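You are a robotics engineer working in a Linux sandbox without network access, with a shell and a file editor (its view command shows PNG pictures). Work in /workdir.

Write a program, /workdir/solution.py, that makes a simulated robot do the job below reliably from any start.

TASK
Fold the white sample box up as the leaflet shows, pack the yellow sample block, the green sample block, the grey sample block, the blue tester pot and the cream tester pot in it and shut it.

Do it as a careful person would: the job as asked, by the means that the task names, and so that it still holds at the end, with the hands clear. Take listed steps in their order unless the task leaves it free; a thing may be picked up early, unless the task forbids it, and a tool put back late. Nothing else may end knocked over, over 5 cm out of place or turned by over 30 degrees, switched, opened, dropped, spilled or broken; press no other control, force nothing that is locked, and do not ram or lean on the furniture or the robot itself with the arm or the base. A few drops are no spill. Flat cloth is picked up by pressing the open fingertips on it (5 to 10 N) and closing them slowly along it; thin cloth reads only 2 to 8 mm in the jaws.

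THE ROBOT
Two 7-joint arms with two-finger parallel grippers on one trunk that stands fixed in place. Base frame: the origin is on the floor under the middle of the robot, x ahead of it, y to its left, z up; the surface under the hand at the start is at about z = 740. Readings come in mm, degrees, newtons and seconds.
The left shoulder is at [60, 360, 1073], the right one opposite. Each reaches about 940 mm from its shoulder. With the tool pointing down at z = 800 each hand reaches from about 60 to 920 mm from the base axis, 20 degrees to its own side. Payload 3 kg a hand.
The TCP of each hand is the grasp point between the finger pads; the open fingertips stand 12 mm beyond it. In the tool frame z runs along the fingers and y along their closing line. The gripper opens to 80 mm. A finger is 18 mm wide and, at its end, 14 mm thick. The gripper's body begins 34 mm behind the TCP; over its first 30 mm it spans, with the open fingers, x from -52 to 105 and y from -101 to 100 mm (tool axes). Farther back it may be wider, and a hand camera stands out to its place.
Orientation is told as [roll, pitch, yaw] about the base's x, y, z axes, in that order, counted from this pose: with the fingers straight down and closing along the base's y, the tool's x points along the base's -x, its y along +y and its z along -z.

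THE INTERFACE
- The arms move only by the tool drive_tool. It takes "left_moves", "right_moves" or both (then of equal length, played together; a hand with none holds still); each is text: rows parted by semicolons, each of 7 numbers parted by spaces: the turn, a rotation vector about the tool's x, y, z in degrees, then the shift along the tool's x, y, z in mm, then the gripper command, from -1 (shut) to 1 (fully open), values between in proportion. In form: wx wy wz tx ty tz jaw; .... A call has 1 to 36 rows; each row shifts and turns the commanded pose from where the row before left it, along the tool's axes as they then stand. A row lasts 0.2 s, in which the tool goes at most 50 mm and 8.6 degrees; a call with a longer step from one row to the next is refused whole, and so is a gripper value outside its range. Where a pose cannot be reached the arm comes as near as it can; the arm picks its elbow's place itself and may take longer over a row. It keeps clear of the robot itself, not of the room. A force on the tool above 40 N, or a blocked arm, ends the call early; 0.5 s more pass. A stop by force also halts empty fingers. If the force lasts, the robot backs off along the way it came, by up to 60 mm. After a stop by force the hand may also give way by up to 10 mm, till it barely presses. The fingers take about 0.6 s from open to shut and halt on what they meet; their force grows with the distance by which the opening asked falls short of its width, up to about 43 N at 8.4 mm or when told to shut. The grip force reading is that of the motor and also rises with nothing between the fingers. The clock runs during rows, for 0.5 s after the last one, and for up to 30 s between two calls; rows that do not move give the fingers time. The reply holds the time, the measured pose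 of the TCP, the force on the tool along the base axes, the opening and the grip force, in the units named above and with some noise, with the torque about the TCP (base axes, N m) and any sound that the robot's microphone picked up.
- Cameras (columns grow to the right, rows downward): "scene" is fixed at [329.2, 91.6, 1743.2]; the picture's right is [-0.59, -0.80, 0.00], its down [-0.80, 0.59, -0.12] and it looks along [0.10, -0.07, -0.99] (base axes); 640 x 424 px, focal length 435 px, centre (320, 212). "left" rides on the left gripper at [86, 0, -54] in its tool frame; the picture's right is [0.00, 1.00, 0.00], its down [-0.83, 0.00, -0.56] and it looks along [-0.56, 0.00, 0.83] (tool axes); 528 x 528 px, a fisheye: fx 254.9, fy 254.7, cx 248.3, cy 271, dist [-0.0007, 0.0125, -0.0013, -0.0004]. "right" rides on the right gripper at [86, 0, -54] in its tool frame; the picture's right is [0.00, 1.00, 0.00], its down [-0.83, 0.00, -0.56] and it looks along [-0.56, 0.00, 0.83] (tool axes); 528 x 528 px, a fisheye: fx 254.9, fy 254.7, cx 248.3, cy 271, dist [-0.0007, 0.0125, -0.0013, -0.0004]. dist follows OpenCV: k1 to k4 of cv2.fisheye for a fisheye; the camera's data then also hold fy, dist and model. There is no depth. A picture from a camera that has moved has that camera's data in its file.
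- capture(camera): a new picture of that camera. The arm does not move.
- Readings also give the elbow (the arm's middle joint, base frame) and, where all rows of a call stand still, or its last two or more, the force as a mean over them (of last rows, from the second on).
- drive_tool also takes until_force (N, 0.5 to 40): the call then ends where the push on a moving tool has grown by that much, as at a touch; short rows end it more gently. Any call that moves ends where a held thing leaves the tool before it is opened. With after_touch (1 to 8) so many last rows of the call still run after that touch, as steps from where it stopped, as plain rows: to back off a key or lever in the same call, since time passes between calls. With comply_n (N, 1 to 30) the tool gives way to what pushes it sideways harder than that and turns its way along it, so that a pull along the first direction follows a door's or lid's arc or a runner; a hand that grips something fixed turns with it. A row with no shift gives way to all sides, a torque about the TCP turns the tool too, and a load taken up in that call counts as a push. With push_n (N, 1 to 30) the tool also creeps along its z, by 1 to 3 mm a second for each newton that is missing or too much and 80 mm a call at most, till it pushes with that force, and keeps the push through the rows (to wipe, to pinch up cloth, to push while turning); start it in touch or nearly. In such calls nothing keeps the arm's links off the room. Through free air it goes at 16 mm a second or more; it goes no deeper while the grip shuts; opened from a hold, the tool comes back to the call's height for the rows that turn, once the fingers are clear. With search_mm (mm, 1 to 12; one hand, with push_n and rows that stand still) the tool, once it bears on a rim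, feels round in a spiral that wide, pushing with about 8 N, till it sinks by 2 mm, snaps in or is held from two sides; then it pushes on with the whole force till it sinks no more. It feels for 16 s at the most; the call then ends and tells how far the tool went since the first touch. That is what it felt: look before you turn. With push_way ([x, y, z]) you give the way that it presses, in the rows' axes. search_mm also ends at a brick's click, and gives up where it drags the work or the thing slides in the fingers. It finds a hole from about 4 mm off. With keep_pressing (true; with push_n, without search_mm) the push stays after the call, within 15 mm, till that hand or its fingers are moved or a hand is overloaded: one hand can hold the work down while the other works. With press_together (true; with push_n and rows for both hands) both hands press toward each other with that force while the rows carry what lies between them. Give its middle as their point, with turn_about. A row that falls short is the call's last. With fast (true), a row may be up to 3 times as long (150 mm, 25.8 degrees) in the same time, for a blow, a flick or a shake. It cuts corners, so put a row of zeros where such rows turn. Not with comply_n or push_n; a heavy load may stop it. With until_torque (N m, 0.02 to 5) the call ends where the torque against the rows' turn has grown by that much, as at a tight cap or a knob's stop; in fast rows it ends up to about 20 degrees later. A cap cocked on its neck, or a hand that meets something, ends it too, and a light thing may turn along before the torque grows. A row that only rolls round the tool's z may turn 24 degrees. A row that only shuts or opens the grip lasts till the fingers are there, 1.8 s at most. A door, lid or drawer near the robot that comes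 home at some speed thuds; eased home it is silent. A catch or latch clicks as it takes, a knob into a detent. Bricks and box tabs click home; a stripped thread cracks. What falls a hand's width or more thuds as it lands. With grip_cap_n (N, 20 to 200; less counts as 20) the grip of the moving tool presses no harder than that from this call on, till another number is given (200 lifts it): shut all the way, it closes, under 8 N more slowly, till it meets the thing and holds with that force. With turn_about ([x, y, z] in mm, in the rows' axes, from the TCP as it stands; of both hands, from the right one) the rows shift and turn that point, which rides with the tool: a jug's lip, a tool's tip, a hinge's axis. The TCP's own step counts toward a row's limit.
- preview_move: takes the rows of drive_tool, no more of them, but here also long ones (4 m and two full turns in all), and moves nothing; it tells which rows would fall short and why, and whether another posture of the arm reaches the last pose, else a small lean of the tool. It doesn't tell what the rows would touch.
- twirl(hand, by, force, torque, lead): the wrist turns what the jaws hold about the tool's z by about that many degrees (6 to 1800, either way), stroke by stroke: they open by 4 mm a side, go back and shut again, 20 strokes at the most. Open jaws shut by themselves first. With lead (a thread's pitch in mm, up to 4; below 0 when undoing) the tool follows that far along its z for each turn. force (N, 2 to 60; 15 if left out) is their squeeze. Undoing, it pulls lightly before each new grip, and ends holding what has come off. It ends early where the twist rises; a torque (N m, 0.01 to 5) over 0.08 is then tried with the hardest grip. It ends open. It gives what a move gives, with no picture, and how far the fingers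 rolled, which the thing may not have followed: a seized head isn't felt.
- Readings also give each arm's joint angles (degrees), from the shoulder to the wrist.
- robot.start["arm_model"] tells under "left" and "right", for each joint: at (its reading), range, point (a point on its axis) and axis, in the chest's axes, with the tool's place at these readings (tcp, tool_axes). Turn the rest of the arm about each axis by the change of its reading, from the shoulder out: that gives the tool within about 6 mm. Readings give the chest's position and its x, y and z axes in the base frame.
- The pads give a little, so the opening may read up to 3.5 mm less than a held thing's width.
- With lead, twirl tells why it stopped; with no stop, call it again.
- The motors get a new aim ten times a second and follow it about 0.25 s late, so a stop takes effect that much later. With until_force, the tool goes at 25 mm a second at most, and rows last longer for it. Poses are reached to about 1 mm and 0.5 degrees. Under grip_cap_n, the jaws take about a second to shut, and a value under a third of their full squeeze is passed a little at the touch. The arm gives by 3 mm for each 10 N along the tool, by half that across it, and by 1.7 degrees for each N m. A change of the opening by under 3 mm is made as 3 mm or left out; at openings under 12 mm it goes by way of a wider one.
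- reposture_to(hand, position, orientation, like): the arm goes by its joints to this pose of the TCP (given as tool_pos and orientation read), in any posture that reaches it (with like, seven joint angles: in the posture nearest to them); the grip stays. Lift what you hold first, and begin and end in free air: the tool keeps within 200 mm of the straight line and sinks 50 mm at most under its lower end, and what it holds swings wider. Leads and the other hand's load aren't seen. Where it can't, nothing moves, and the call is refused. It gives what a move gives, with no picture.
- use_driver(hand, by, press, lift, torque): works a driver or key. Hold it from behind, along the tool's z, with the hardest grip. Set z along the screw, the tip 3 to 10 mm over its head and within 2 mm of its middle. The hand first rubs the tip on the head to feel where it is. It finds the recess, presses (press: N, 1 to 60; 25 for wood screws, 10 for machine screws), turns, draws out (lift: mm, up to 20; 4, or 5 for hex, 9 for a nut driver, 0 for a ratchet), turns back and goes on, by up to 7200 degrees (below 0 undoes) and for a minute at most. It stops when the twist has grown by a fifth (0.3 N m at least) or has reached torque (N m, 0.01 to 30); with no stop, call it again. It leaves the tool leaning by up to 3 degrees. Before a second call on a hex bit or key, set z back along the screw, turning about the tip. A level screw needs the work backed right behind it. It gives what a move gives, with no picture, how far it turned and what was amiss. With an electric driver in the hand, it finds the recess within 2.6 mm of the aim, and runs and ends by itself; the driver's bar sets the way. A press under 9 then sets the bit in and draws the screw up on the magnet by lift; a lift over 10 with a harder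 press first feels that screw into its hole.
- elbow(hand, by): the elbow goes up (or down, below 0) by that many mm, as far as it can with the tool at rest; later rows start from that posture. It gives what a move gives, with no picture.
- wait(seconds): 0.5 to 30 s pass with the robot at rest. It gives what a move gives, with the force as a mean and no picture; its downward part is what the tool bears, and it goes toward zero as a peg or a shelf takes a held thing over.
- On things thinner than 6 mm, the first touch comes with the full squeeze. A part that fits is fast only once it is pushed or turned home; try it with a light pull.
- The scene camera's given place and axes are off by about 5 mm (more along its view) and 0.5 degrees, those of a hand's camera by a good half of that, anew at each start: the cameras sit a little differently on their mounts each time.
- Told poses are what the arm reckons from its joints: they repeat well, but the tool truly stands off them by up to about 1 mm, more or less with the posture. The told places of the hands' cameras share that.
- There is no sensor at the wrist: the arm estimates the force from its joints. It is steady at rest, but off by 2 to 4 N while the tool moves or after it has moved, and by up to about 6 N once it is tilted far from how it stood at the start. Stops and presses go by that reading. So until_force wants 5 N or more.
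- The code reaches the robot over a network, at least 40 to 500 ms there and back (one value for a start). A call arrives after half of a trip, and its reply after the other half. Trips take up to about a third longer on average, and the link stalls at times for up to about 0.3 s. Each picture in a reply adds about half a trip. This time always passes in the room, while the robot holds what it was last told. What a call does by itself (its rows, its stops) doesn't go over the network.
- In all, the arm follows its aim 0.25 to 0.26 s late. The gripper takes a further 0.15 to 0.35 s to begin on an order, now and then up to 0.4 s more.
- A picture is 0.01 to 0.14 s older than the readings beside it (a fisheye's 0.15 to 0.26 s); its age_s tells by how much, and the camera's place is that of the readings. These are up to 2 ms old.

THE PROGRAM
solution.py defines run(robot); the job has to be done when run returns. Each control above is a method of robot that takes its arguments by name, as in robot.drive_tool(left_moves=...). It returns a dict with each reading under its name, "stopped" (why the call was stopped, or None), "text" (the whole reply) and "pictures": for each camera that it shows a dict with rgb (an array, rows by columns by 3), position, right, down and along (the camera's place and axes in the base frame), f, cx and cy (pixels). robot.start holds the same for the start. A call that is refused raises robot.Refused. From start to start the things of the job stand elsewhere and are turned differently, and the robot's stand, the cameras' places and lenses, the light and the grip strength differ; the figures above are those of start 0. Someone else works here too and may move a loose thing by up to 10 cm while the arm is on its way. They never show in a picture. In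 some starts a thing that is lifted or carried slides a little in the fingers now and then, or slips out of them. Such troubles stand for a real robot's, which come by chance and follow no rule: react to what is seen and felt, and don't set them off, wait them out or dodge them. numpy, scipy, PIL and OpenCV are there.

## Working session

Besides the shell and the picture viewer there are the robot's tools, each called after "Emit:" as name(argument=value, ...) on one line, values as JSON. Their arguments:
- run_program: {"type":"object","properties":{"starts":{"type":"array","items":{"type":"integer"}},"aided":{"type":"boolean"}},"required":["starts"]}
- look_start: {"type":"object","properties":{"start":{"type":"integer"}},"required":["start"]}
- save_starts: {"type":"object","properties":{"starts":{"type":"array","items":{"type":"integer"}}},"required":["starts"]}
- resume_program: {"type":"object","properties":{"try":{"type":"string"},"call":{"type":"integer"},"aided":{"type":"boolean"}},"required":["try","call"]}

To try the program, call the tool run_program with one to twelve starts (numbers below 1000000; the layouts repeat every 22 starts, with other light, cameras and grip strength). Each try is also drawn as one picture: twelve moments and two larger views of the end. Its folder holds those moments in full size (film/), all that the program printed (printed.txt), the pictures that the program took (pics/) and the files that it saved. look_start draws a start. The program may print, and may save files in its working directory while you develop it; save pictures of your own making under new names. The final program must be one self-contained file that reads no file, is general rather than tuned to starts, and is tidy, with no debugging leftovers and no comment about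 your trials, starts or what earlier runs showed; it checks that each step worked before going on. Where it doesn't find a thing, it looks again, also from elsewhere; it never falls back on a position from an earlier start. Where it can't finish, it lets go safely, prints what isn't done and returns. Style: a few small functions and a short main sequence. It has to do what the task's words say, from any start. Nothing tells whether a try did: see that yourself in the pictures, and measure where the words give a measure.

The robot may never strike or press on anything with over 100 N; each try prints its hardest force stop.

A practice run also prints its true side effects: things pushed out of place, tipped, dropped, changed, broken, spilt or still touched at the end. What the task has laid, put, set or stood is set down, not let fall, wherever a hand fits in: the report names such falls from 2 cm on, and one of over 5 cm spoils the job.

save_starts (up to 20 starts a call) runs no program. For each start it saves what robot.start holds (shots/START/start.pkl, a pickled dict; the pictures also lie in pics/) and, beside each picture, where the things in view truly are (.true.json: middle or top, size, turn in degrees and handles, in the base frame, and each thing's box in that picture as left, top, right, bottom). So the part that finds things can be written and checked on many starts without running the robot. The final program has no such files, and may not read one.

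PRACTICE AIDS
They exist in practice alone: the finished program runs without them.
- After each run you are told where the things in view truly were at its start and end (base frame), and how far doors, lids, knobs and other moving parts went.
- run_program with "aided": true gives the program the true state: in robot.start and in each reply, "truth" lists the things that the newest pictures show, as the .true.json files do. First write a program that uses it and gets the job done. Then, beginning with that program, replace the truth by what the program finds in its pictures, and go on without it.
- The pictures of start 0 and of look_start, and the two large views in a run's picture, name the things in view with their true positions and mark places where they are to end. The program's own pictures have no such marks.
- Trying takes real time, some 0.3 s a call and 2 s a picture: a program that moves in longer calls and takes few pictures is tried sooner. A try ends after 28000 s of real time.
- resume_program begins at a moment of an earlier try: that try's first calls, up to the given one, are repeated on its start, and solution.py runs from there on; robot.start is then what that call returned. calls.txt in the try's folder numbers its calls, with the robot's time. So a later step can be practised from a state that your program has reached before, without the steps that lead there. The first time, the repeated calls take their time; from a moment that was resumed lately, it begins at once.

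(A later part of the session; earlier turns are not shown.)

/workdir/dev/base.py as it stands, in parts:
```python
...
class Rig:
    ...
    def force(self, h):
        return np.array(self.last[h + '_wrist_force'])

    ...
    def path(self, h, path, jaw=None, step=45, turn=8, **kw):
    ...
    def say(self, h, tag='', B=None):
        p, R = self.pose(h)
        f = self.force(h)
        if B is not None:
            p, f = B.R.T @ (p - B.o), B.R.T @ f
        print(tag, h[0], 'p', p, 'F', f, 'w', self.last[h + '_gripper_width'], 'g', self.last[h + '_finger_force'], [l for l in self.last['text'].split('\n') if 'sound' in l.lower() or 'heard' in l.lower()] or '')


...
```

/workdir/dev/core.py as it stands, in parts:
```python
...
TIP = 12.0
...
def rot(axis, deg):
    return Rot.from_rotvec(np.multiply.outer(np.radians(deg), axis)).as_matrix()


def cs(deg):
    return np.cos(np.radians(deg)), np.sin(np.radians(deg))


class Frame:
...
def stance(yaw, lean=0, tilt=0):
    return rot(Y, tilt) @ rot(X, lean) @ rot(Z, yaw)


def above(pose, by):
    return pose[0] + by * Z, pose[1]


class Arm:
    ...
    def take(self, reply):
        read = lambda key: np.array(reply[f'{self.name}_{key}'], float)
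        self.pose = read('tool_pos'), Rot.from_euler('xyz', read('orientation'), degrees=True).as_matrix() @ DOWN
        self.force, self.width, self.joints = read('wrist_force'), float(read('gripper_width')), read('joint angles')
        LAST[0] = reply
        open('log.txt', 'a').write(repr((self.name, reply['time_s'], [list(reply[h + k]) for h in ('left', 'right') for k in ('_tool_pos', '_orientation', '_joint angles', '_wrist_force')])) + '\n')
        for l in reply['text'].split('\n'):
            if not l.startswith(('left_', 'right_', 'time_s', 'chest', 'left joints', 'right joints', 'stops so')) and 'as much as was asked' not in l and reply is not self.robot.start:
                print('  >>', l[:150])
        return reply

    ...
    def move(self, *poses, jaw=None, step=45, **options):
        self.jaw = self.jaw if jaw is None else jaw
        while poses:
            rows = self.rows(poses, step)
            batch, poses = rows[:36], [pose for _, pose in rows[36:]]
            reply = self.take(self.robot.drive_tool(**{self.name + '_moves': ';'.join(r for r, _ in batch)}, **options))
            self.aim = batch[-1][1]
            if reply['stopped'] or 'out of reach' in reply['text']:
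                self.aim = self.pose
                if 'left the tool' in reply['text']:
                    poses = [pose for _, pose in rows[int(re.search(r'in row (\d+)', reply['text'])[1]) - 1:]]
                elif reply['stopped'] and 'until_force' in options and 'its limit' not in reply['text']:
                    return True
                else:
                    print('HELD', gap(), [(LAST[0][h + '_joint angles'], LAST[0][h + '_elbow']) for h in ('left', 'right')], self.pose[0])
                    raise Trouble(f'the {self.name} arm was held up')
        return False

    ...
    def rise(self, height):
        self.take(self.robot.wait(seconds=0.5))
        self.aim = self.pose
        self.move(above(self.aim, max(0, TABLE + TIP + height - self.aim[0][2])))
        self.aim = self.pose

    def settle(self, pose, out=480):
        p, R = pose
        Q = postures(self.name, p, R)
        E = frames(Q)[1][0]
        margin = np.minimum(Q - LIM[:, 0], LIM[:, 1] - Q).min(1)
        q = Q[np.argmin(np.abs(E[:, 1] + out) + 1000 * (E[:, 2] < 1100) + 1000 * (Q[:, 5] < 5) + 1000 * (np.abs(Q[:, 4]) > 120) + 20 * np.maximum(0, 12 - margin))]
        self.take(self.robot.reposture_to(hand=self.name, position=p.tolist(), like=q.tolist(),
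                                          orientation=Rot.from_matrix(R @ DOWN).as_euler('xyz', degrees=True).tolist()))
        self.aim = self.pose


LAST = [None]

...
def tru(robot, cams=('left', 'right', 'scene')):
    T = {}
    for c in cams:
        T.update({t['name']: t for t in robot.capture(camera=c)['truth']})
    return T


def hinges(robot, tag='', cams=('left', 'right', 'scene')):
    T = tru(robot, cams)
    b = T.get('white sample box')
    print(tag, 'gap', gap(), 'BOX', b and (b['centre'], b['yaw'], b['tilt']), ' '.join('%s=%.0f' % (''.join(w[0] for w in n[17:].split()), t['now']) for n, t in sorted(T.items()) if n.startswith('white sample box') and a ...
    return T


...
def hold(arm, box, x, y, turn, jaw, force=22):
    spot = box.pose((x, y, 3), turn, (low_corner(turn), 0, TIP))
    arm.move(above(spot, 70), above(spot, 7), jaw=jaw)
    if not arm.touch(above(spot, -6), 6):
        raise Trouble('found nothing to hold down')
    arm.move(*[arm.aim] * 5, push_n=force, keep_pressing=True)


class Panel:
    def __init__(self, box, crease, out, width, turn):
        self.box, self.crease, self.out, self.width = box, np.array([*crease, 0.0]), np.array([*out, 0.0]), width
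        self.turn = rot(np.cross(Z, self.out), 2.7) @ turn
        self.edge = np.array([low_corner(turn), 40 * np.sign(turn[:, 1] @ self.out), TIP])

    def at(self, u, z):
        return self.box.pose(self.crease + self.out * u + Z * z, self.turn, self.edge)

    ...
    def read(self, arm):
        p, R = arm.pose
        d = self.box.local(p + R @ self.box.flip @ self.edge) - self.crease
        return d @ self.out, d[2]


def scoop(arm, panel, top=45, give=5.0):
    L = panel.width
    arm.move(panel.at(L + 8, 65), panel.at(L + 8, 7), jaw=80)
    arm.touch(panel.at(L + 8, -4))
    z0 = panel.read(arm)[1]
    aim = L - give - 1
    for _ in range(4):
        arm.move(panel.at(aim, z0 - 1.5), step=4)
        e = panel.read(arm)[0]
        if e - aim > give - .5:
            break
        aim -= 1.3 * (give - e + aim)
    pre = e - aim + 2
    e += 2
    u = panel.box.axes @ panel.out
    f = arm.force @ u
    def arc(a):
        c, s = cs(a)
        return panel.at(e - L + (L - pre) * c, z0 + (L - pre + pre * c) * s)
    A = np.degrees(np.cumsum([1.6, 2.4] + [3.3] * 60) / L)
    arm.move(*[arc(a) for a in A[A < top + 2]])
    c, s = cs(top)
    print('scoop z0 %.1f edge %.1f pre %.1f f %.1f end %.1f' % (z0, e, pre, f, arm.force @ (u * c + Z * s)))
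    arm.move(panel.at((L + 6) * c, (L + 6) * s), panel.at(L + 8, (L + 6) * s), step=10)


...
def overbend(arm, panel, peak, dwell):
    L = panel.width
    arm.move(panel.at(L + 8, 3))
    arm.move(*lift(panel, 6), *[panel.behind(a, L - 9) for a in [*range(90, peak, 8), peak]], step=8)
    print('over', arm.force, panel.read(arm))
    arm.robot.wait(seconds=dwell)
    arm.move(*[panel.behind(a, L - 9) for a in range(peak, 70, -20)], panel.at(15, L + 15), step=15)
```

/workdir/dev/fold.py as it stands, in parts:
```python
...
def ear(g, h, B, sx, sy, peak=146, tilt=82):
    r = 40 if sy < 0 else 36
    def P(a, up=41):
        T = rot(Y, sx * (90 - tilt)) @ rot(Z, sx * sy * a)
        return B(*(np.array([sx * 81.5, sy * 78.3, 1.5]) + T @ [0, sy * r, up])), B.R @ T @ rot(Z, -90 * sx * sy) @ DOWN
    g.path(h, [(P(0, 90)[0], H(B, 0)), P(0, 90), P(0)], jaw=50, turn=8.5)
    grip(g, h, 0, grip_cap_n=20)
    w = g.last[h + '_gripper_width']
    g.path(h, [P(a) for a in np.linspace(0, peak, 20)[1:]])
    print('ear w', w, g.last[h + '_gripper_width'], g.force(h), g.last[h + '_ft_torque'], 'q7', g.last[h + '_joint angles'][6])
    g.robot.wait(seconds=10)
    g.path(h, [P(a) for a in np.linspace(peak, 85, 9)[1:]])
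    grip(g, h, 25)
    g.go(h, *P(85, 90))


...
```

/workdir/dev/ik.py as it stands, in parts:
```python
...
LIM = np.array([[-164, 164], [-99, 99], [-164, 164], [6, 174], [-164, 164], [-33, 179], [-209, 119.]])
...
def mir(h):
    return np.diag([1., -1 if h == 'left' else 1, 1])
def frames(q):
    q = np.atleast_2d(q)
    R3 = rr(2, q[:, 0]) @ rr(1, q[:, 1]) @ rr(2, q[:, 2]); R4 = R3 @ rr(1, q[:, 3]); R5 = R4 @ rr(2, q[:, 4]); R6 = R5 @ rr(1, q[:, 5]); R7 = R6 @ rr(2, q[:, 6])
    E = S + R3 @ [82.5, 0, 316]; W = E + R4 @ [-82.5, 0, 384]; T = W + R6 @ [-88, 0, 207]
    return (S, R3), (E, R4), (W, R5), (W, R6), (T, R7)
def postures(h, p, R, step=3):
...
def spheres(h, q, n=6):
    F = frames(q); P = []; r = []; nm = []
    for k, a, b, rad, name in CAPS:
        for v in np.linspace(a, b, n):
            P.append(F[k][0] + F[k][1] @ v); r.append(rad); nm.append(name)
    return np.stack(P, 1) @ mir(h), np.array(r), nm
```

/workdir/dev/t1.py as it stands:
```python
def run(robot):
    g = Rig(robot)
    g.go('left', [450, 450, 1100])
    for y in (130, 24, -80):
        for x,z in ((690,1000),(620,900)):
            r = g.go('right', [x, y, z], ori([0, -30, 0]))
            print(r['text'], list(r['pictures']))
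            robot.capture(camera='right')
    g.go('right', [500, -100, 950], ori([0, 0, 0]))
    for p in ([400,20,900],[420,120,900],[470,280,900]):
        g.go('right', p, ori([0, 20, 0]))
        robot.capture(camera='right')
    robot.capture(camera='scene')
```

```bash
cd /workdir
cat > dev/mock.py <<'E'
"""Kinematic stand-in for the robot: follows rows by pseudo-inverse, records clearances."""
import sys, inspect, numpy as np
sys.path[:0]=['/workdir/dev']
from scipy.spatial.transform import Rotation as Rot
from ik import frames, postures, spheres, LIM, mir
DOWN=np.diag([-1.,1,-1])
BOXES=[((-24,-102,-100),(24,102,-34),'body'),((-52,-16,-86),(-22,16,-44),'block'),((22,-22,-80),(105,22,-34),'cam'),((-30,-90,-175),(30,0,-120),'grip')]
def boxpts(lo,hi,s=22):
    ax=[np.linspace(a,b,max(2,int((b-a)/s)+2)) for a,b in zip(lo,hi)]
    P=np.stack(np.meshgrid(*ax),-1).reshape(-1,3); return P[((P==lo)|(P==hi)).sum(1)>=2]
PTS=[boxpts(np.array(a),np.array(b)) for a,b,_ in BOXES]; PN=sum([[n]*len(p) for p,(_,_,n) in zip(PTS,BOXES)],[]); PTS=np.vstack(PTS)
def rx(a,k):
    c,s=np.cos(np.radians(a)),np.sin(np.radians(a))
    return np.array([[c,0,s],[0,1,0],[-s,0,c]]) if k==1 else np.array([[c,-s,0],[s,c,0],[0,0,1]])
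OFF=[(0,0,0),(0,0,0),(0,0,0),(82.5,0,316),(-82.5,0,384),(0,0,0),(-88,0,0)]
def fkj(q):
    R=np.eye(3); p=np.array([60,-360,1073.]); A=[];O=[]
    for i,k in enumerate((2,1,2,1,2,1,2)):
        p=p+R@OFF[i]; A.append(R[:,k]); O.append(p); R=R@rx(q[i],k)
    p=p+R[:,2]*207; A=np.array(A)
    return p,R,np.vstack([np.cross(A,p-np.array(O)).T/1000,A.T])
def follow(q,p,R):
    q=q.copy()
    for _ in range(30):
        p0,R0,J=fkj(q); e=np.r_[(p-p0)/1000,Rot.from_matrix(R@R0.T).as_rotvec()]
        if np.abs(e[:3]).max()<2e-4 and np.abs(e[3:]).max()<1e-3: return q,0
        for _ in range(3):
            d=np.degrees(J.T@np.linalg.solve(J@J.T+1e-5*np.eye(6),e)); d*=min(1,4/np.abs(d).max())
            bad=((q+d<LIM[:,0])|(q+d>LIM[:,1]))
            if not bad.any(): break
            J[:,bad]=0
        q=np.clip(q+d,LIM[:,0],LIM[:,1])
    return q,np.linalg.norm(e[:3])*1000+np.degrees(np.linalg.norm(e[3:]))
def shape(h,q):
    p,R,_=fkj(q); M=mir(h); C,r,n=spheres(h,q)
    return dict(p=M@p,R=M@R,C=C[0],r=r,n=n,P=(p+PTS@R.T)@M)
def boxd(s,P):
    L=(P-s['p'])@s['R']; D=[]
    for lo,hi,_ in BOXES:
        d=np.maximum(lo-L,L-hi); D.append(np.linalg.norm(np.maximum(d,0),axis=1)+np.minimum(d.max(1),0))
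    return np.array(D)
def clear(a,b):
    out=[]; D=np.linalg.norm(a['C'][:,None]-b['C'][None],axis=2)-a['r'][:,None]-b['r']
    i,j=np.unravel_index(D.argmin(),D.shape); arm=(D.min(),a['n'][i]+'/'+b['n'][j])
    for s,t in ((a,b),(b,a)):
        for D,nm in ((boxd(s,t['C'])-t['r'],t['n']),(boxd(s,t['P']),PN)):
            i,j=np.unravel_index(D.argmin(),D.shape); out.append((D.min(),BOXES[i][2]+'/'+nm[j]))
    return arm,min(out)
def leafd(s,leaf):
    (cx,cy),yaw=leaf; R=rx(yaw,2); P=np.vstack([s['C'],s['P'],s['p']]); r=np.r_[s['r'],np.zeros(len(PTS)),12]
    L=(P-[cx,cy,740])@R   # front foot at local y=-96, leaning back to y=+34 at z=265
    u=np.array([0,130,265])/295.2; n=np.array([0,-265,130])/295.2; L=L-[0,-96,0]
    d=np.stack([np.abs(L[:,0])-210,np.abs(L@u-147.6)-147.6,np.abs(L@n+4)-4],1)
    D=np.linalg.norm(np.maximum(d,0),axis=1)+np.minimum(d.max(1),0)-r; i=D.argmin()
    return D[i],(s['n']+PN+['tcp'])[i]
class Mock:
    class Refused(Exception): pass
    def __init__(s,ql,qr,leaf=None,depth=1):
        s.q={'left':np.array(ql,float),'right':np.array(qr,float)}; s.w={'left':80,'right':80}; s.leaf=leaf; s.rec={}; s.depth=depth
        s.sh={h:shape(h,s.q[h]) for h in s.q}; s.cmd={h:s.pose(h) for h in s.q}; s.start=s.reply()
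    def pose(s,h):
        p,R,_=fkj(s.q[h]); M=mir(h); return M@p,M@R@M
    def reply(s,stopped=None):
        r={'stopped':stopped,'text':'','time_s':0,'truth':[],'pictures':{}}
        for h in s.q:
            p,R=s.pose(h); r.update({h+'_tool_pos':p.tolist(),h+'_orientation':Rot.from_matrix(R@DOWN).as_euler('xyz',degrees=True).tolist(),h+'_wrist_force':[0,0,0],h+'_ft_torque':[0,0,0],h+'_gripper_width':s.w[h],h+'_joint angles':s.q[h].tolist(),h+'_finger_force':0})
        return r
    def tag(s):
        f=sys._getframe(); st=[]
        while f:
            if f.f_code.co_filename=='sol': st.append(f)
            f=f.f_back
        st=st[::-1]; d=min(s.depth,len(st)-1)
        return '%s:%d %s'%(st[d-1].f_code.co_name,st[d-1].f_lineno,st[d].f_code.co_name)
    def check(s,h,tag,err=0):
        s.sh[h]=shape(h,s.q[h]); q=s.q[h]; arm,hand=clear(s.sh['left'],s.sh['right']); R=s.rec.setdefault(tag,{})
        E=frames(q)[1][0][0]
        v={'arm':arm,'hand':hand,'lim':(np.minimum(q-LIM[:,0],LIM[:,1]-q).min(),h[0]+str(np.minimum(q-LIM[:,0],LIM[:,1]-q).argmin()+1)),'q4':(q[3],h[0]),'q6':(abs(q[5]) if abs(q[4])<45 else 45,h[0]),'err':(-err,h[0]),'ey'+h[0]:(E[1],'')}
        if s.leaf: d,n=leafd(s.sh[h],s.leaf); v['leaf']=(d,h[0]+n)
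        for k,x in v.items():
            if k not in R or x[0]<R[k][0]: R[k]=x
    def drive_tool(s,left_moves=None,right_moves=None,until_force=None,**kw):
        tag=s.tag()
        for h,txt in (('left',left_moves),('right',right_moves)):
            if not txt: continue
            rows=[list(map(float,r.split())) for r in txt.split(';')]; assert len(rows)<=36
            for i,v in enumerate(rows):
                assert np.linalg.norm(v[:3])<=8.6 and np.linalg.norm(v[3:6])<=50,v
                p,R=s.cmd[h]; s.w[h]=max(3,(v[6]+1)*40)
                if not any(v[:6]): continue
                p,R=s.cmd[h]=p+R@v[3:6],R@Rot.from_rotvec(v[:3],degrees=True).as_matrix(); M=mir(h)
                s.q[h],err=follow(s.q[h],M@p,M@R@M); s.check(h,tag,err)
                if until_force and i>=len(rows)*.55: s.cmd[h]=s.pose(h); return s.reply('touch')
        return s.reply()
    def reposture_to(s,hand,position,orientation,like):
        R=Rot.from_euler('xyz',orientation,degrees=True).as_matrix()@DOWN; Q=postures(hand,np.array(position),R,1); tag=s.tag()
        if not len(Q): s.check(hand,tag,999); s.cmd[hand]=np.array(position),R; return s.reply()
        q0,q1=s.q[hand],Q[np.linalg.norm(Q-like,axis=1).argmin()]
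        for t in np.linspace(0,1,10)[1:]:
            s.q[hand]=q0+(q1-q0)*t; s.check(hand,tag)
        s.cmd[hand]=s.pose(hand); return s.reply()
    def wait(s,seconds): return s.reply()
    def capture(s,camera): return s.reply()
    def report(s,all=False):
        LIMS={'arm':20,'hand':8,'lim':5,'q4':35,'q6':8,'err':-.5,'leaf':15,'eyl':-430,'eyr':-560}
        for tag,R in s.rec.items():
            t=' '.join('%s %d %s'%(k,*v)+';' for k,v in R.items() if all or v[0]<LIMS[k])
            if t: print('  ',tag,'|',t)
def load(path='/workdir/solution.py'):
    G={'print':lambda *a,**k:None,'open':lambda *a:open('/dev/null','w')}; exec(compile(open(path).read(),'sol','exec'),G); return G
E
python3 - <<'E'
s=open('/workdir/dev/core.py').read()
a=s.index("    def settle("); b=s.index("LAST = [None]")
s=s[:a]+'''    def settle(self, pose):
        p, R = pose
        turn = Rot.from_matrix(R @ DOWN).as_euler('xyz', degrees=True)
        yaw = turn[2] if self.name == 'right' else -turn[2]
        like = [*ELBOW_OUT, (70 - yaw + 225) % 360 - 225]
        self.take(self.robot.reposture_to(hand=self.name, position=p.tolist(), orientation=turn.tolist(), like=like))
        self.aim = self.pose


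ELBOW_OUT = (-35, 65, 70, 120, -75, 55)
'''+s[b:]
open('/workdir/dev/core.py','w').write(s)
E
cat > dev/t20.py <<'E'
def tip(B, a, press):
    return B.pose(np.array([0, 81.5, 1.5]) + rot(X, -a) @ [0, -164.5 + press, 12], stance(90, 10), (-9, 0, TIP))
def run(robot, B=Frame(425.5, -130, 0)):
    F, K = Arm(robot, 'right'), Arm(robot, 'left')
    RK = stance(-90, -20)
    K.settle(B.pose((0, 240, 150), RK)); print(K.joints)
    F.settle(above(tip(B, 0, -15), 150)); print(F.joints)
    hold(K, B, 0, 240, RK, 80)
    F.move(above(tip(B, 0, -15), 70), tip(B, 0, -8), jaw=0)
    F.move(tip(B, 0, 4), step=3)
    F.move(*[tip(B, a, 4 if a < 30 else 2) for a in np.linspace(0, 92, 36)[1:]])
    robot.wait(seconds=20)
    F.move(*[tip(B, a, 1) for a in range(92, 55, -3)], tip(B, 56, -25))
    F.move(B.pose((0, 0, 200), stance(90)), B.pose((0, 140, 200), stance(90)))
    F.settle(B.pose((0, 140, 150), stance(90)))
    hold(F, B, 0, 152, stance(90), 50)
    K.rise(60)
    for s in (1, -1):
        K.move(B.pose((s * 80, 280, 70), RK))
        P = Panel(B, (s * 77, 235), (s, 0), 38, RK)
        scoop(K, P)
        hinges(robot, 'scooped', ('left',))
        overbend(K, P, 165, 15)
        K.move(B.pose((s * 40, 280, 70), RK))
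        hinges(robot, 'wing', ('left',))
    K.move(B.pose((30, 330, 120), stance(-90)))
    F.rise(5); F.move(above(F.aim, 40), step=3)
    hinges(robot, 'end')
E
./mk t20; cat > dev/q.py <<'E'
import sys; sys.path[:0]=['dev']
from mock import *
G=load()
for x,leaf in ((425,((800,0),-90)),(540,((830,0),-90)),(640,((352,100),90))):
    m=Mock([-2.7,-6.3,3.8,126.7,.5,59.7,.8],[12.4,12.1,4.3,108.8,-1,59.1,17.1],leaf)
    G['run'](m,G['Frame'](x,-130,0)); print(x); m.report()
E
time python3 dev/q.py; grep -n . runs/029_start4/calls.txt | sed -n '152,168p' | cut -d: -f2 | tr '\n' ';'
```

```text
425
   run:256 settle | eyl -604 ;
   run:257 settle | eyr -651 ;
   run:258 hold | eyl -595 ;
   run:259 move | eyr -649 ;
   run:260 move | eyr -639 ;
   run:261 move | eyr -635 ;
   run:263 move | eyr -615 ;
   run:264 move | eyr -593 ;
   run:266 hold | hand -2 block/block;
   run:267 rise | hand 2 block/block; eyl -582 ;
   run:269 move | eyl -621 ;
   run:271 scoop | hand 5 block/block; eyl -605 ;
   run:273 overbend | hand -7 block/block; eyl -579 ;
   run:274 move | eyl -612 ;
   run:276 move | eyl -602 ;
540
   run:256 settle | eyl -567 ;
   run:257 settle | eyr -610 ;
   run:258 hold | eyl -561 ;
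   run:259 move | eyr -609 ;
   run:260 move | eyr -597 ;
   run:261 move | eyr -593 ;
   run:263 move | eyr -570 ;
   run:266 hold | hand -2 block/block;
   run:267 rise | hand 2 block/block; eyl -550 ;
   run:269 move | eyl -597 ;
   run:271 scoop | hand 5 block/block; eyl -581 ;
   run:273 overbend | hand -7 block/block; eyl -555 ;
   run:274 move | eyl -588 ;
   run:276 move | eyl -575 ;
640
   run:256 settle | eyl -531 ;
   run:257 settle | eyr -573 ;
   run:258 hold | eyl -527 ;
   run:259 move | eyr -573 ;
   run:260 move | eyr -560 ;
   run:266 hold | hand -2 block/block;
   run:267 rise | hand 2 block/block; eyl -518 ;
   run:269 move | eyl -579 ;
   run:271 scoop | hand 5 block/block; eyl -564 ;
   run:273 overbend | hand -7 block/block; eyl -537 ;
   run:274 move | eyl -565 ;
   run:276 move | eyl -549 ;
152 351.8 s wait;153 352.8 s drive_tool;154 354.0 s wait;155 354.9 s drive_tool;156 360.8 s reposture_to;157 362.3 s drive_tool;158 364.0 s drive_tool;159 366.6 s drive_tool;160 368.3 s drive_tool;161 369.5 s wait;162 370.8 s drive_tool;163 371.0 s capture;164 371.4 s capture;165 374.6 s reposture_to;166 378.2 s reposture_to;167 380.0 s drive_tool;168 382.0 s drive_tool;
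real	0m2.547s
user	0m2.557s
sys	0m0.066s
```

```bash
cd /workdir; sed -i 's/hold(K, B, 0, 240/hold(K, B, 0, 254/; s/(s \* 77, 235)/(s * 77, 254)/; s/hold(F, B, 0, 152/hold(F, B, 0, 150/' dev/t20.py; ./mk t20; python3 dev/q.py | grep -E "hand|arm|err|q6|^[0-9]" | head -8
```

```text
425
540
640
```

Emit:
resume_program(try="029_start4", call=162, aided=true)

```text
start 4: the program ran to its end; ended at 508 s after 50 calls; force stops 0; side effects: none; picture: runs/033_start4/film.png
truly, at the start (base frame, mm): white sample box middle [427.0, 6.0, 742.0], turned -2.0 degrees; yellow sample block middle [610.0, 242.0, 749.0], turned 153.0 degrees; white sample box inside top [427.0, 8.0, 743.0], turned -2.0 degrees; green sample block middle [634.0, 125.0, 749.0], turned -52.0 degrees; grey sample block middle [612.0, -97.0, 749.0], turned 76.0 degrees; blue tester pot middle [544.0, -192.0, 749.0], turned -110.0 degrees; cream tester pot middle [615.0, -207.0, 749.0], turned 18.0 degrees; white sample box right lid wing middle [531.0, 210.0, 741.0], turned to 0.0 degrees (shut 90.0, open 0.0); white sample box lid middle [435.0, 211.0, 741.0], turned to 0.1 degrees (shut 90.0, open 0.0); white sample box right back ear middle [536.0, 106.0, 742.0], turned to -0.0 degrees (shut 90.0, open 0.0); white sample box lid flap middle [440.0, 306.0, 741.0], turned to -0.0 degrees (shut 90.0, open 0.0); white sample box back wall middle [431.0, 111.0, 742.0], turned to -0.1 degrees (shut 90.0, open 0.0); white sample box left lid wing middle [341.0, 218.0, 741.0], turned to 0.0 degrees (shut 90.0, open 0.0); white sample box left back ear middle [326.0, 115.0, 742.0], turned to -0.0 degrees (shut 90.0, open 0.0); white sample box right side middle [532.0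, 1.0, 742.0], turned to -0.0 degrees (shut 90.0, open 0.0); white sample box right front ear middle [527.0, -106.0, 742.0], turned to 0.0 degrees (shut 90.0, open 0.0)
truly, at the end (base frame, mm): white sample box middle [425.0, -112.0, 794.0], turned 0.0 degrees; yellow sample block middle [612.0, 334.0, 749.0], turned -180.0 degrees; green sample block middle [634.0, 125.0, 749.0], turned -52.0 degrees; grey sample block middle [612.0, -97.0, 749.0], turned 76.0 degrees; blue tester pot middle [544.0, -192.0, 749.0], turned -110.0 degrees; cream tester pot middle [615.0, -207.0, 749.0], turned 18.0 degrees; white sample box back wall middle [426.0, -26.0, 742.0], turned to 40.0 degrees (shut 90.0, open 0.0); white sample box lid middle [426.0, 74.0, 742.0], turned to -0.0 degrees (shut 90.0, open 0.0); white sample box left back ear middle [370.0, -35.0, 761.0], turned to 85.7 degrees (shut 90.0, open 0.0); white sample box right back ear middle [481.0, -36.0, 761.0], turned to 85.2 degrees (shut 90.0, open 0.0); white sample box left lid wing middle [331.0, 77.0, 742.0], turned to 0.1 degrees (shut 90.0, open 0.0); white sample box right lid wing middle [521.0, 77.0, 742.0], turned to 0.1 degrees (shut 90.0, open 0.0); white sample box lid flap middle [426.0, 169.0, 742.0], turned to 0.1 degrees (shut 90.0, open 0.0); white sample box left side middle [343.0, -97.0, 812.0], turned to 88.6 degrees (shut 90.0, open 0.0); white sample box right side middle [507.0, -97.0, 812.0], turned to 88.6 degrees (shut 90.0, open 0.0); white sample box front wall middle [425.0, -160.0, 865.0], turned to 89.5 degrees (shut 90.0, open 0.0)
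truly, parts that move: white sample box right lid wing turns from 90 (shut) to 0 (open) degrees: 0 at the start, 0 to 0.1 on the way, 0.1 at the end; white sample box lid turns from 90 (shut) to 0 (open) degrees: 0.1 at the start, 0 to 0.1 on the way, -0 at the end; white sample box right back ear turns from 90 (shut) to 0 (open) degrees: -0 at the start, -0 to 85.2 on the way, 85.2 at the end; white sample box lid flap turns from 90 (shut) to 0 (open) degrees: -0 at the start, -0 to 0.1 on the way, 0.1 at the end; white sample box back wall turns from 90 (shut) to 0 (open) degrees: -0.1 at the start, -0.3 to 40.4 on the way, 40 at the end; white sample box left lid wing turns from 90 (shut) to 0 (open) degrees: 0 at the start, 0 to 0.1 on the way, 0.1 at the end; white sample box left back ear turns from 90 (shut) to 0 (open) degrees: -0 at the start, -0 to 85.8 on the way, 85.7 at the end; white sample box right side turns from 90 (shut) to 0 (open) degrees: -0 at the start, -0 to 88.6 on the way, 88.6 at the end
[-67.9  57.8  86.1 149.2 -68.5  41.7 -18.2]
[-91.3  53.8  96.7 155.1 -60.8  51.7 -33.7]
scoop z0 0.7 edge 39.2 pre 7.2 f 14.8 end 1.1
scooped gap 78 BOX ([426.0, -111.0, 794.0], 1.0, 40) bw=40 iw=101 lbe=86 ls=89 rbe=85 rs=89
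over [ 2.2 -2.2 -0.4] (np.float64(-27.441155172029255), np.float64(10.345527651101634))
wing gap 88 BOX ([426.0, -111.0, 794.0], 1.0, 40) bw=40 iw=101 lbe=86 ls=89 rbe=85 rs=89
scoop z0 0.6 edge 39.2 pre 7.2 f 12.6 end -2.0
scooped gap 80 BOX ([427.0, -111.0, 794.0], 0.0, 40) bw=40 iw=101 lbe=86 ls=89 rbe=85 rs=89
over [ 1.8 -0.4  2.3] (np.float64(-28.411494936079237), np.float64(10.416403997070006))
wing gap 90 BOX ([427.0, -111.0, 794.0], 0.0, 40) bw=40 iw=101 lbe=86 ls=89 rbe=85 rs=89
end gap 88 BOX ([425.0, -112.0, 794.0], 0.0, 40) bw=40 fw=90 iw=101 lbe=86 ls=89 rbe=85 rs=89 wt=78
```

```bash
cd /workdir; tail -1 runs/033_start4/calls.txt; python3 - <<'E'
s=open('/workdir/dev/core.py').read()
s=s.replace("def __init__(self, box, crease, out, width, turn):","def __init__(self, box, crease, out, width, turn, wedge=2.7, jaw=80):\n        self.jaw = jaw")
s=s.replace("rot(np.cross(Z, self.out), 2.7)","rot(np.cross(Z, self.out), wedge)")
s=s.replace("40 * np.sign(turn[:, 1] @ self.out)","(40 if jaw else -14) * np.sign(turn[:, 1] @ self.out)")
s=s.replace("panel.at(L + 8, 7), jaw=80)","panel.at(L + 8, 7), jaw=panel.jaw)")
s=s.replace("def scoop(arm, panel, top=45, give=5.0):","def scoop(arm, panel, top=45, give=5.0, speed=1):")
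s=s.replace("np.cumsum([1.6, 2.4] + [3.3] * 60) / L","np.cumsum([1.6, 2.4] + [3.3] * 160) / L * speed")
s=s.replace("""    arm.move(panel.at((L + 6) * c""","""    hinges(arm.robot, '   at %.0f' % A[A < top + 2][-1], (arm.name,))
    arm.move(panel.at((L + 6) * c""")
open('/workdir/dev/core.py','w').write(s)
E
cat > dev/t22.py <<'E'
def run(robot, B=Frame(425.5, -130.5, 0)):
    F, K = Arm(robot, 'right'), Arm(robot, 'left')
    hold(F, B, 0, 146, stance(90), 50)
    for lean, wedge, jaw, give, speed in ((0, 1.8, 80, 5, 1), (0, 1.8, 80, 7, 1), (0, 1.8, 80, 5, .4), (0, 0, 0, 5, 1), (0, -3, 0, 5, 1), (-10, 0, 0, 5, 1), (-10, 1.8, 80, 5, 1)):
        P = Panel(B, (77, 245), (1, 0), 38, stance(-90, lean), wedge, jaw)
        print(lean, wedge, jaw, give, speed)
        scoop(K, P, 13, give, speed)
E
./mk t22
```

```text
212 507.4 s capture
```

Emit:
resume_program(try="033_start4", call=212, aided=true)

```text
start 4: the program crashed; ended at 543 s after 25 calls; force stops 1, the hardest at 40 N; side effects: sample box lid is still touched; sample green is still touched; picture: runs/034_start4/film.png
truly, at the start (base frame, mm): white sample box middle [427.0, 6.0, 742.0], turned -2.0 degrees; yellow sample block middle [610.0, 242.0, 749.0], turned 153.0 degrees; white sample box inside top [427.0, 8.0, 743.0], turned -2.0 degrees; green sample block middle [634.0, 125.0, 749.0], turned -52.0 degrees; grey sample block middle [612.0, -97.0, 749.0], turned 76.0 degrees; blue tester pot middle [544.0, -192.0, 749.0], turned -110.0 degrees; cream tester pot middle [615.0, -207.0, 749.0], turned 18.0 degrees; white sample box right lid wing middle [531.0, 210.0, 741.0], turned to 0.0 degrees (shut 90.0, open 0.0); white sample box lid middle [435.0, 211.0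, 741.0], turned to 0.1 degrees (shut 90.0, open 0.0); white sample box right back ear middle [536.0, 106.0, 742.0], turned to -0.0 degrees (shut 90.0, open 0.0); white sample box lid flap middle [440.0, 306.0, 741.0], turned to -0.0 degrees (shut 90.0, open 0.0); white sample box back wall middle [431.0, 111.0, 742.0], turned to -0.1 degrees (shut 90.0, open 0.0); white sample box left lid wing middle [341.0, 218.0, 741.0], turned to 0.0 degrees (shut 90.0, open 0.0); white sample box left back ear middle [326.0, 115.0, 742.0], turned to -0.0 degrees (shut 90.0, open 0.0); white sample box right side middle [532.0, 1.0, 742.0], turned to -0.0 degrees (shut 90.0, open 0.0); white sample box right front ear middle [527.0, -106.0, 742.0], turned to 0.0 degrees (shut 90.0, open 0.0)
truly, at the end (base frame, mm): white sample box middle [429.0, -110.0, 794.0], turned 3.0 degrees; yellow sample block middle [612.0, 334.0, 749.0], turned -180.0 degrees; green sample block middle [635.0, 125.0, 749.0], turned -52.0 degrees; grey sample block middle [612.0, -97.0, 749.0], turned 76.0 degrees; blue tester pot middle [544.0, -192.0, 749.0], turned -110.0 degrees; cream tester pot middle [615.0, -207.0, 749.0], turned 18.0 degrees; white sample box back wall middle [425.0, -24.0, 741.0], turned to 40.3 degrees (shut 90.0, open 0.0); white sample box lid middle [420.0, 76.0, 741.0], turned to 0.0 degrees (shut 90.0, open 0.0); white sample box right lid wing middle [515.0, 83.0, 742.0], turned to 0.1 degrees (shut 90.0, open 0.0); white sample box right back ear middle [481.0, -31.0, 761.0], turned to 85.2 degrees (shut 90.0, open 0.0); white sample box left back ear middle [370.0, -36.0, 761.0], turned to 85.7 degrees (shut 90.0, open 0.0); white sample box left lid wing middle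 [325.0, 74.0, 742.0], turned to 0.1 degrees (shut 90.0, open 0.0); white sample box right side middle [511.0, -91.0, 812.0], turned to 88.6 degrees (shut 90.0, open 0.0); white sample box left side middle [347.0, -99.0, 812.0], turned to 88.6 degrees (shut 90.0, open 0.0); white sample box lid flap middle [416.0, 171.0, 742.0], turned to 0.1 degrees (shut 90.0, open 0.0); white sample box front wall middle [432.0, -157.0, 865.0], turned to 89.5 degrees (shut 90.0, open 0.0)
truly, parts that move: white sample box right lid wing turns from 90 (shut) to 0 (open) degrees: 0 at the start, 0 to 13.4 on the way, 0.1 at the end; white sample box lid turns from 90 (shut) to 0 (open) degrees: 0.1 at the start, 0 to 0.4 on the way, 0 at the end; white sample box right back ear turns from 90 (shut) to 0 (open) degrees: -0 at the start, -0 to 85.2 on the way, 85.2 at the end; white sample box lid flap turns from 90 (shut) to 0 (open) degrees: -0 at the start, -0 to 0.1 on the way, 0.1 at the end; white sample box back wall turns from 90 (shut) to 0 (open) degrees: -0.1 at the start, -0.2 to 40.8 on the way, 40.3 at the end; white sample box left lid wing turns from 90 (shut) to 0 (open) degrees: 0 at the start, 0 to 0.1 on the way, 0.1 at the end; white sample box left back ear turns from 90 (shut) to 0 (open) degrees: -0 at the start, -0 to 85.8 on the way, 85.7 at the end; white sample box right side turns from 90 (shut) to 0 (open) degrees: -0 at the start, -0 to 88.6 on the way, 88.6 at the end
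0 1.8 80 5 1
scoop z0 0.7 edge 40.0 pre 8.0 f 14.2 end 10.9
   at 11 gap 29 BOX ([427.0, -111.0, 794.0], 1.0, 40) bw=40 lbe=86 ls=89 rbe=85 rlw=9 rs=89
0 1.8 80 7 1
scoop z0 0.8 edge 36.5 pre 9.0 f 16.2 end 11.8
   at 11 gap 26 BOX ([428.0, -110.0, 794.0], 2.0, 40) bw=40 lbe=86 ls=89 rbe=85 rlw=11 rs=89
0 1.8 80 5 0.4
scoop z0 0.5 edge 35.4 pre 7.5 f 14.8 end 10.8
   at 14 gap 25 BOX ([429.0, -110.0, 794.0], 3.0, 40) bw=40 lbe=86 ls=89 rbe=85 rlw=13 rs=89
0 0 0 5 1
  >> stopped in row 4 (left hand): the force on the tool passed its limit at 40 N (the readings are from after the stop); the commanded pose is now the mea
HELD 54 [([-31.3, 56.5, 56.4, 117.5, -68.3, 48.3, -22.4], [343.1, 451.0, 1209.0]), ([-18.0, 61.0, 60.1, 123.3, -77.6, 50.7, 2.1], [364.1, -384.0, 1190.0])] [564.2 114.8 769.9]
Traceback (most recent call last):
  File "solution.py", line 259, in run
    scoop(K, P, 13, give, speed)
    ~~~~~^^^^^^^^^^^^^^^^^^^^^^^
  File "solution.py", line 175, in scoop
    arm.move(panel.at(L + 8, 65), panel.at(L + 8, 7), jaw=panel.jaw)
    ~~~~~~~~^^^^^^^^^^^^^^^^^^^^^^^^^^^^^^^^^^^^^^^^^^^^^^^^^^^^^^^^
  File "solution.py", line 94, in move
    raise Trouble(f'the {self.name} arm was held up')
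<run_path>.Trouble: the left arm was held up
```

```bash
cd /workdir
python3 - <<'E'
s=open('/workdir/dev/core.py').read()
s=s.replace("wedge=2.7, jaw=80):","wedge=1.8, jaw=80, edge=None):")
s=s.replace("""np.sign(turn[:, 1] @ self.out), TIP])
""","""np.sign(turn[:, 1] @ self.out), TIP]) if edge is None else np.array(edge)
""")
s=s.replace("    arm.move(panel.at(L + 8, 65), panel.at(L + 8, 7), jaw=panel.jaw)","    arm.move(panel.at(L + 8, 65), jaw=panel.jaw)\n    arm.move(panel.at(L + 8, 7))")
open('/workdir/dev/core.py','w').write(s)
E
cat > dev/t22.py <<'E'
def run(robot, B=Frame(425.5, -130.5, 0)):
    F, K = Arm(robot, 'right'), Arm(robot, 'left')
    hold(F, B, 0, 148, stance(90), 72, 25)
    for s in (1, -1):
        K.move(B.pose((s * 80, 280, 70), stance(-90)))
        scoop(K, Panel(B, (s * 77, 240), (s, 0), 38, stance(-90)), give=4)
        overbend(K, Panel(B, (s * 77, 256), (s, 0), 38, stance(-90, -15)), 168, 15)
        K.move(B.pose((s * 40, 280, 70), stance(-90, -15)))
        hinges(robot, 'wing', ('left',))
    K.move(B.pose((0, 345, 70), stance(-90)))
    scoop(K, Panel(B, (0, 281.3), (0, 1), 39, stance(0), 0, 0), give=4)
    overbend(K, Panel(B, (0, 281.3), (0, 1), 39, stance(-90), 0, 0, (-9, 0, TIP)), 168, 15)
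    K.move(B.pose((0, 400, 150), stance(-90)))
    F.rise(80)
    hinges(robot, 'end')
E
./mk t22; cat > dev/dry.py <<'E'
import sys; sys.path[:0]=['dev']
from mock import *
G=load(); import glob
d=eval(open(glob.glob('runs/%s*/log.txt'%sys.argv[1])[0]).readlines()[-1])[2]
m=Mock(d[2],d[6],((800,0),-90)); G['run'](m); m.report()
E
python3 dev/dry.py 033 | grep -vE '\| ey[lr] -[0-9]+ ;$'
```

```text
   run:259 scoop | arm 5 l6/l6; hand 6 block/l7; eyl -472 ;
   run:264 scoop | hand -2 body/block; eyl -502 ;
   run:265 overbend | arm 13 l6/l6; eyl -483 ;
```

```bash
cd /workdir; cat >> dev/mock.py <<'E'
    
_load=load
def load(path='/workdir/solution.py'):
    G=_load(path); rd=G['Panel'].read
    G['Panel'].read=lambda s,arm:(max(rd(s,arm)[0],s.width+1),0.)
    return G
E
sed -i 's/(s \* 77, 240), (s, 0), 38, stance(-90))/(s * 77, 250), (s, 0), 38, stance(-90, -4))/; s/stance(-90), 0, 0, (-9/stance(-90, -8), 0, 0, (-9/' dev/t22.py; ./mk t22; python3 dev/dry.py 033 | grep -vE '\| ey[lr] -[0-9]+ ;$'
```

```text
(no output)
```

Emit:
resume_program(try="033_start4", call=212, aided=true)

```text
start 4: the program crashed; ended at 594 s after 35 calls; force stops 1, the hardest at 40 N; side effects: sample box lid is still touched; picture: runs/035_start4/film.png
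truly, at the start (base frame, mm): white sample box middle [427.0, 6.0, 742.0], turned -2.0 degrees; yellow sample block middle [610.0, 242.0, 749.0], turned 153.0 degrees; white sample box inside top [427.0, 8.0, 743.0], turned -2.0 degrees; green sample block middle [634.0, 125.0, 749.0], turned -52.0 degrees; grey sample block middle [612.0, -97.0, 749.0], turned 76.0 degrees; blue tester pot middle [544.0, -192.0, 749.0], turned -110.0 degrees; cream tester pot middle [615.0, -207.0, 749.0], turned 18.0 degrees; white sample box right lid wing middle [531.0, 210.0, 741.0], turned to 0.0 degrees (shut 90.0, open 0.0); white sample box lid middle [435.0, 211.0, 741.0], turned to 0.1 degrees (shut 90.0, open 0.0); white sample box right back ear middle [536.0, 106.0, 742.0], turned to -0.0 degrees (shut 90.0, open 0.0); white sample box lid flap middle [440.0, 306.0, 741.0], turned to -0.0 degrees (shut 90.0, open 0.0); white sample box back wall middle [431.0, 111.0, 742.0], turned to -0.1 degrees (shut 90.0, open 0.0); white sample box left lid wing middle [341.0, 218.0, 741.0], turned to 0.0 degrees (shut 90.0, open 0.0); white sample box left back ear middle [326.0, 115.0, 742.0], turned to -0.0 degrees (shut 90.0, open 0.0); white sample box right side middle [532.0, 1.0, 742.0], turned to -0.0 degrees (shut 90.0, open 0.0); white sample box right front ear middle [527.0, -106.0, 742.0], turned to 0.0 degrees (shut 90.0, open 0.0)
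truly, at the end (base frame, mm): white sample box middle [427.0, -111.0, 794.0], turned 0.0 degrees; yellow sample block middle [612.0, 334.0, 749.0], turned -180.0 degrees; green sample block middle [634.0, 125.0, 749.0], turned -52.0 degrees; grey sample block middle [612.0, -97.0, 749.0], turned 76.0 degrees; blue tester pot middle [544.0, -192.0, 749.0], turned -110.0 degrees; cream tester pot middle [615.0, -207.0, 749.0], turned 18.0 degrees; white sample box lid flap middle [428.0, 170.0, 742.0], turned to 0.1 degrees (shut 90.0, open 0.0); white sample box back wall middle [427.0, -25.0, 741.0], turned to 40.3 degrees (shut 90.0, open 0.0); white sample box lid middle [428.0, 75.0, 741.0], turned to 0.0 degrees (shut 90.0, open 0.0); white sample box right back ear middle [483.0, -35.0, 761.0], turned to 85.2 degrees (shut 90.0, open 0.0); white sample box left back ear middle [371.0, -34.0, 761.0], turned to 85.7 degrees (shut 90.0, open 0.0); white sample box left lid wing middle [333.0, 78.0, 742.0], turned to 0.1 degrees (shut 90.0, open 0.0); white sample box right lid wing middle [523.0, 77.0, 742.0], turned to 0.1 degrees (shut 90.0, open 0.0); white sample box left side middle [345.0, -96.0, 812.0], turned to 88.6 degrees (shut 90.0, open 0.0); white sample box right side middle [509.0, -97.0, 812.0], turned to 88.6 degrees (shut 90.0, open 0.0); white sample box front wall middle [426.0, -158.0, 865.0], turned to 89.5 degrees (shut 90.0, open 0.0)
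truly, parts that move: white sample box right lid wing turns from 90 (shut) to 0 (open) degrees: 0 at the start, 0 to 0.5 on the way, 0.1 at the end; white sample box lid turns from 90 (shut) to 0 (open) degrees: 0.1 at the start, -0 to 0.1 on the way, 0 at the end; white sample box right back ear turns from 90 (shut) to 0 (open) degrees: -0 at the start, -0 to 85.2 on the way, 85.2 at the end; white sample box lid flap turns from 90 (shut) to 0 (open) degrees: -0 at the start, -0 to 0.1 on the way, 0.1 at the end; white sample box back wall turns from 90 (shut) to 0 (open) degrees: -0.1 at the start, -0.1 to 40.4 on the way, 40.3 at the end; white sample box left lid wing turns from 90 (shut) to 0 (open) degrees: 0 at the start, 0 to 0.1 on the way, 0.1 at the end; white sample box left back ear turns from 90 (shut) to 0 (open) degrees: -0 at the start, -0 to 85.7 on the way, 85.7 at the end; white sample box right side turns from 90 (shut) to 0 (open) degrees: -0 at the start, -0 to 88.6 on the way, 88.6 at the end
scoop z0 0.3 edge 40.4 pre 7.4 f 14.3 end 0.8
   at 46 gap 30 BOX ([427.0, -111.0, 794.0], 1.0, 40) bw=40 fw=90 lbe=86 ls=89 rbe=85 rs=89
over [ 1.7 -2.6  0.1] (np.float64(-27.230807180313946), np.float64(9.029209298761089))
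wing gap 79 BOX ([426.0, -111.0, 794.0], 0.0, 40) bw=40 fw=90 lbe=86 ls=89 rbe=85 rs=89
scoop z0 0.5 edge 39.6 pre 6.6 f 13.0 end -0.4
   at 46 gap 32 BOX ([427.0, -111.0, 794.0], 0.0, 40) bw=40 fw=90 lbe=86 ls=89 rbe=85 rs=89
over [ 2.9 -2.8 -0.8] (np.float64(-28.276124407543534), np.float64(8.777614177323358))
wing gap 80 BOX ([427.0, -111.0, 794.0], 0.0, 40) bw=40 fw=90 lbe=86 ls=89 rbe=85 rs=89
  >> stopped in row 5 (left hand): the force on the tool passed its limit at 40 N (the readings are from after the stop); the commanded pose is now the mea
HELD 95 [([-34.4, 33.5, 42.4, 146.7, -72.7, 22.8, 74.3], [276.9, 441.0, 1302.9]), ([-17.7, 60.8, 59.8, 122.7, -77.2, 50.6, 2.6], [364.0, -382.1, 1191.2])] [425.3 212.7 752.3]
Traceback (most recent call last):
  File "solution.py", line 264, in run
    scoop(K, Panel(B, (0, 281.3), (0, 1), 39, stance(0), 0, 0), give=4)
    ~~~~~^^^^^^^^^^^^^^^^^^^^^^^^^^^^^^^^^^^^^^^^^^^^^^^^^^^^^^^^^^^^^^
  File "solution.py", line 177, in scoop
    arm.touch(panel.at(L + 8, -4))
    ~~~~~~~~~^^^^^^^^^^^^^^^^^^^^^
  File "solution.py", line 101, in touch
    return self.move(pose, step=2, until_force=force)
           ~~~~~~~~~^^^^^^^^^^^^^^^^^^^^^^^^^^^^^^^^^
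  File "solution.py", line 94, in move
    raise Trouble(f'the {self.name} arm was held up')
<run_path>.Trouble: the left arm was held up
```

```bash
cd /workdir; python3 - <<'E'
import numpy as np
L=[eval(l) for l in open('runs/035_start4/log.txt')]
for h,t,d in L[6:13]+L[-5:]: print(h[0],t,d[0],d[1],d[3],d[7])
E
grep '>>' runs/035_start4/printed.txt; tail -4 runs/035_start4/calls.txt; ls runs/035_start4/ runs/035_start4/film
```

```text
l 515.1 [508.4, 111.5, 818.9] [-1.8, -4.1, -90.0] [1.8, 0.9, -0.7] [-3.5, -9.2, 25.3]
l 516.2 [508.6, 110.5, 760.5] [-2.0, -4.1, -89.9] [0.9, -0.9, 0.8] [-3.4, -9.2, 25.3]
l 518.1 [508.4, 111.1, 754.2] [-1.9, -4.0, -90.0] [0.4, -2.1, -0.6] [-3.3, -9.1, 25.0]
l 519.7 [501.3, 112.3, 754.3] [-1.5, -4.0, -89.6] [14.3, -0.3, 2.9] [-4.2, -9.1, 24.7]
l 522.4 [487.2, 111.0, 779.4] [-1.8, -4.1, -89.8] [2.1, -2.1, -1.0] [-4.3, -8.3, 24.8]
l 524.1 [509.1, 111.1, 784.2] [-1.8, -4.1, -89.8] [1.5, -0.7, -1.5] [-4.1, -8.5, 24.5]
l 525.4 [509.2, 119.8, 758.2] [-1.7, -15.1, -89.4] [0.2, -1.5, -0.5] [-4.1, -8.2, 24.2]
l 586.3 [384.6, 153.0, 821.4] [0.2, -15.3, -90.2] [1.6, -1.5, -1.4] [0.9, -5.8, 25.4]
l 587.9 [425.2, 215.3, 821.2] [-0.1, -0.3, -89.9] [4.0, -1.6, 0.5] [1.7, -5.0, 25.2]
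l 591.1 [424.9, 212.8, 815.4] [-0.1, -0.3, 0.4] [-0.1, -1.7, -0.9] [1.3, -5.6, 24.1]
l 592.4 [425.4, 211.9, 757.3] [-0.1, -0.1, 0.0] [2.4, -2.3, -0.7] [2.8, -4.6, 24.1]
l 594.0 [425.3, 212.7, 752.3] [-0.1, -0.1, 0.1] [2.2, -1.2, -2.3] [0.5, -1.0, 2.4]
  >> stopped in row 5 (left hand): the force on the tool passed its limit at 40 N (the readings are from after the stop); the commanded pose is now the mea
244 587.9 s drive_tool
245 591.1 s drive_tool
246 592.4 s drive_tool
247 594.0 s drive_tool
runs/035_start4/:
calls.txt
film
film.png
log.txt
pics
printed.txt
solution.py

runs/035_start4/film:
00_507s.png
01_507s.png
02_508s.png
03_508s.png
04_508s.png
05_546s.png
06_546s.png
07_583s.png
08_583s.png
09_583s.png
10_594s.png
11_594s.png
```

```bash
cd /workdir; cat > dev/t23.py <<'E'
def trial(arm, panel, give, speed, zz, top=14):
    L = panel.width
    arm.move(panel.at(L + 7, 50), jaw=panel.jaw); arm.move(panel.at(L + 7, 5)); arm.move(panel.at(L + 7, zz), step=2)
    z0 = panel.read(arm)[1]
    aim = L + 1.5 - give
    for _ in range(3):
        arm.move(panel.at(aim, zz), step=3)
        e = panel.read(arm)[0]
        if abs(e - aim - give) < .7: break
        aim -= 1.1 * (give - e + aim)
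    pre = e - aim
    u = panel.box.axes @ panel.out
    f = arm.force @ u
    def arc(a):
        c, s = cs(a)
        return panel.at(e - L + (L - pre) * c, zz + (L - pre + pre * c) * s)
    A = np.degrees(np.arange(1, 200) * speed / L)
    A = A[A < top + np.degrees(2 / L)]
    arm.move(*[arc(a) for a in A])
    f2 = arm.force.copy(); z1 = panel.read(arm)[1]
    T = tru(arm.robot, (arm.name,))
    w = max(t['now'] for n, t in T.items() if 'wing' in n or 'flap' in n)
    arm.move(panel.at(L + 8, 9), panel.at(L + 8, 50), step=15)
    return 'z0 %.1f e %.1f pre %.1f f %.0f>%.0f fz %.0f z1 %.1f ang %.0f slip %.1f' % (z0, e, pre, f, f2 @ u, f2[2], z1, w, z1 - z0 - L * cs(w)[1])
def run(robot, B=Frame(425.5, -130.5, 0)):
    F, K = Arm(robot, 'right'), Arm(robot, 'left')
    hold(F, B, 0, 148, stance(90), 80, 28)
    for lean, wedge, jaw, give, speed, zz in ((0, 1.8, 80, 4.5, 3, -1), (0, 1.8, 80, 4.5, 1.2, -1), (-4, 1.8, 80, 4.5, 3, -1), (-4, 1.8, 80, 4.5, 1.2, -1), (-12, 1.8, 80, 4.5, 1.2, -1), (0, 1.8, 80, 3, 1.2, -1), (0, 1.8, 80, 6.5, 1.2, -1),
            (0, 0, 0, 4.5, 1.2, -1), (0, -4, 0, 4.5, 1.2, -1), (0, -4, 0, 4.5, 3, -1), (-10, -4, 0, 4.5, 1.2, -1), (-10, -4, 0, 3, 1.2, -1)):
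        print(lean, wedge, jaw, give, speed, *[trial(K, Panel(B, (s * 77, 248), (s, 0), 38, stance(-90, lean), wedge, jaw), give, speed, zz) for s in (1, -1)], sep=' | ')
    hinges(robot, 'end', ('left',))
E
./mk t23; python3 - <<'E'
s=open('/workdir/dev/core.py').read()
s=s.replace("    return T\n\n\ndef hinges","    return T or {'wing': {'now': 0}}\n\n\ndef hinges")
open('/workdir/dev/core.py','w').write(s)
E
./mk t23;  python3 dev/dry.py 033 | grep -vE '\| ey[lr] -[0-9]+ ;$'
```

```text
   run:283 trial | arm 4 l7/l6; hand 0 block/l7; eyl -515 ;
```

```bash
cd /workdir; sed -i 's/hold(F, B, 0, 148, stance(90), 80, 28)/hold(F, B, 0, 144, stance(90), 80, 28)/; s/(s \* 77, 248)/(s * 77, 250)/' dev/t23.py; ./mk t23;  python3 dev/dry.py 033 | grep -vE '\| ey[lr] -[0-9]+ ;$'
```

```text
   run:283 trial | arm 10 l7/l6; hand 5 block/l7; eyl -515 ;
```

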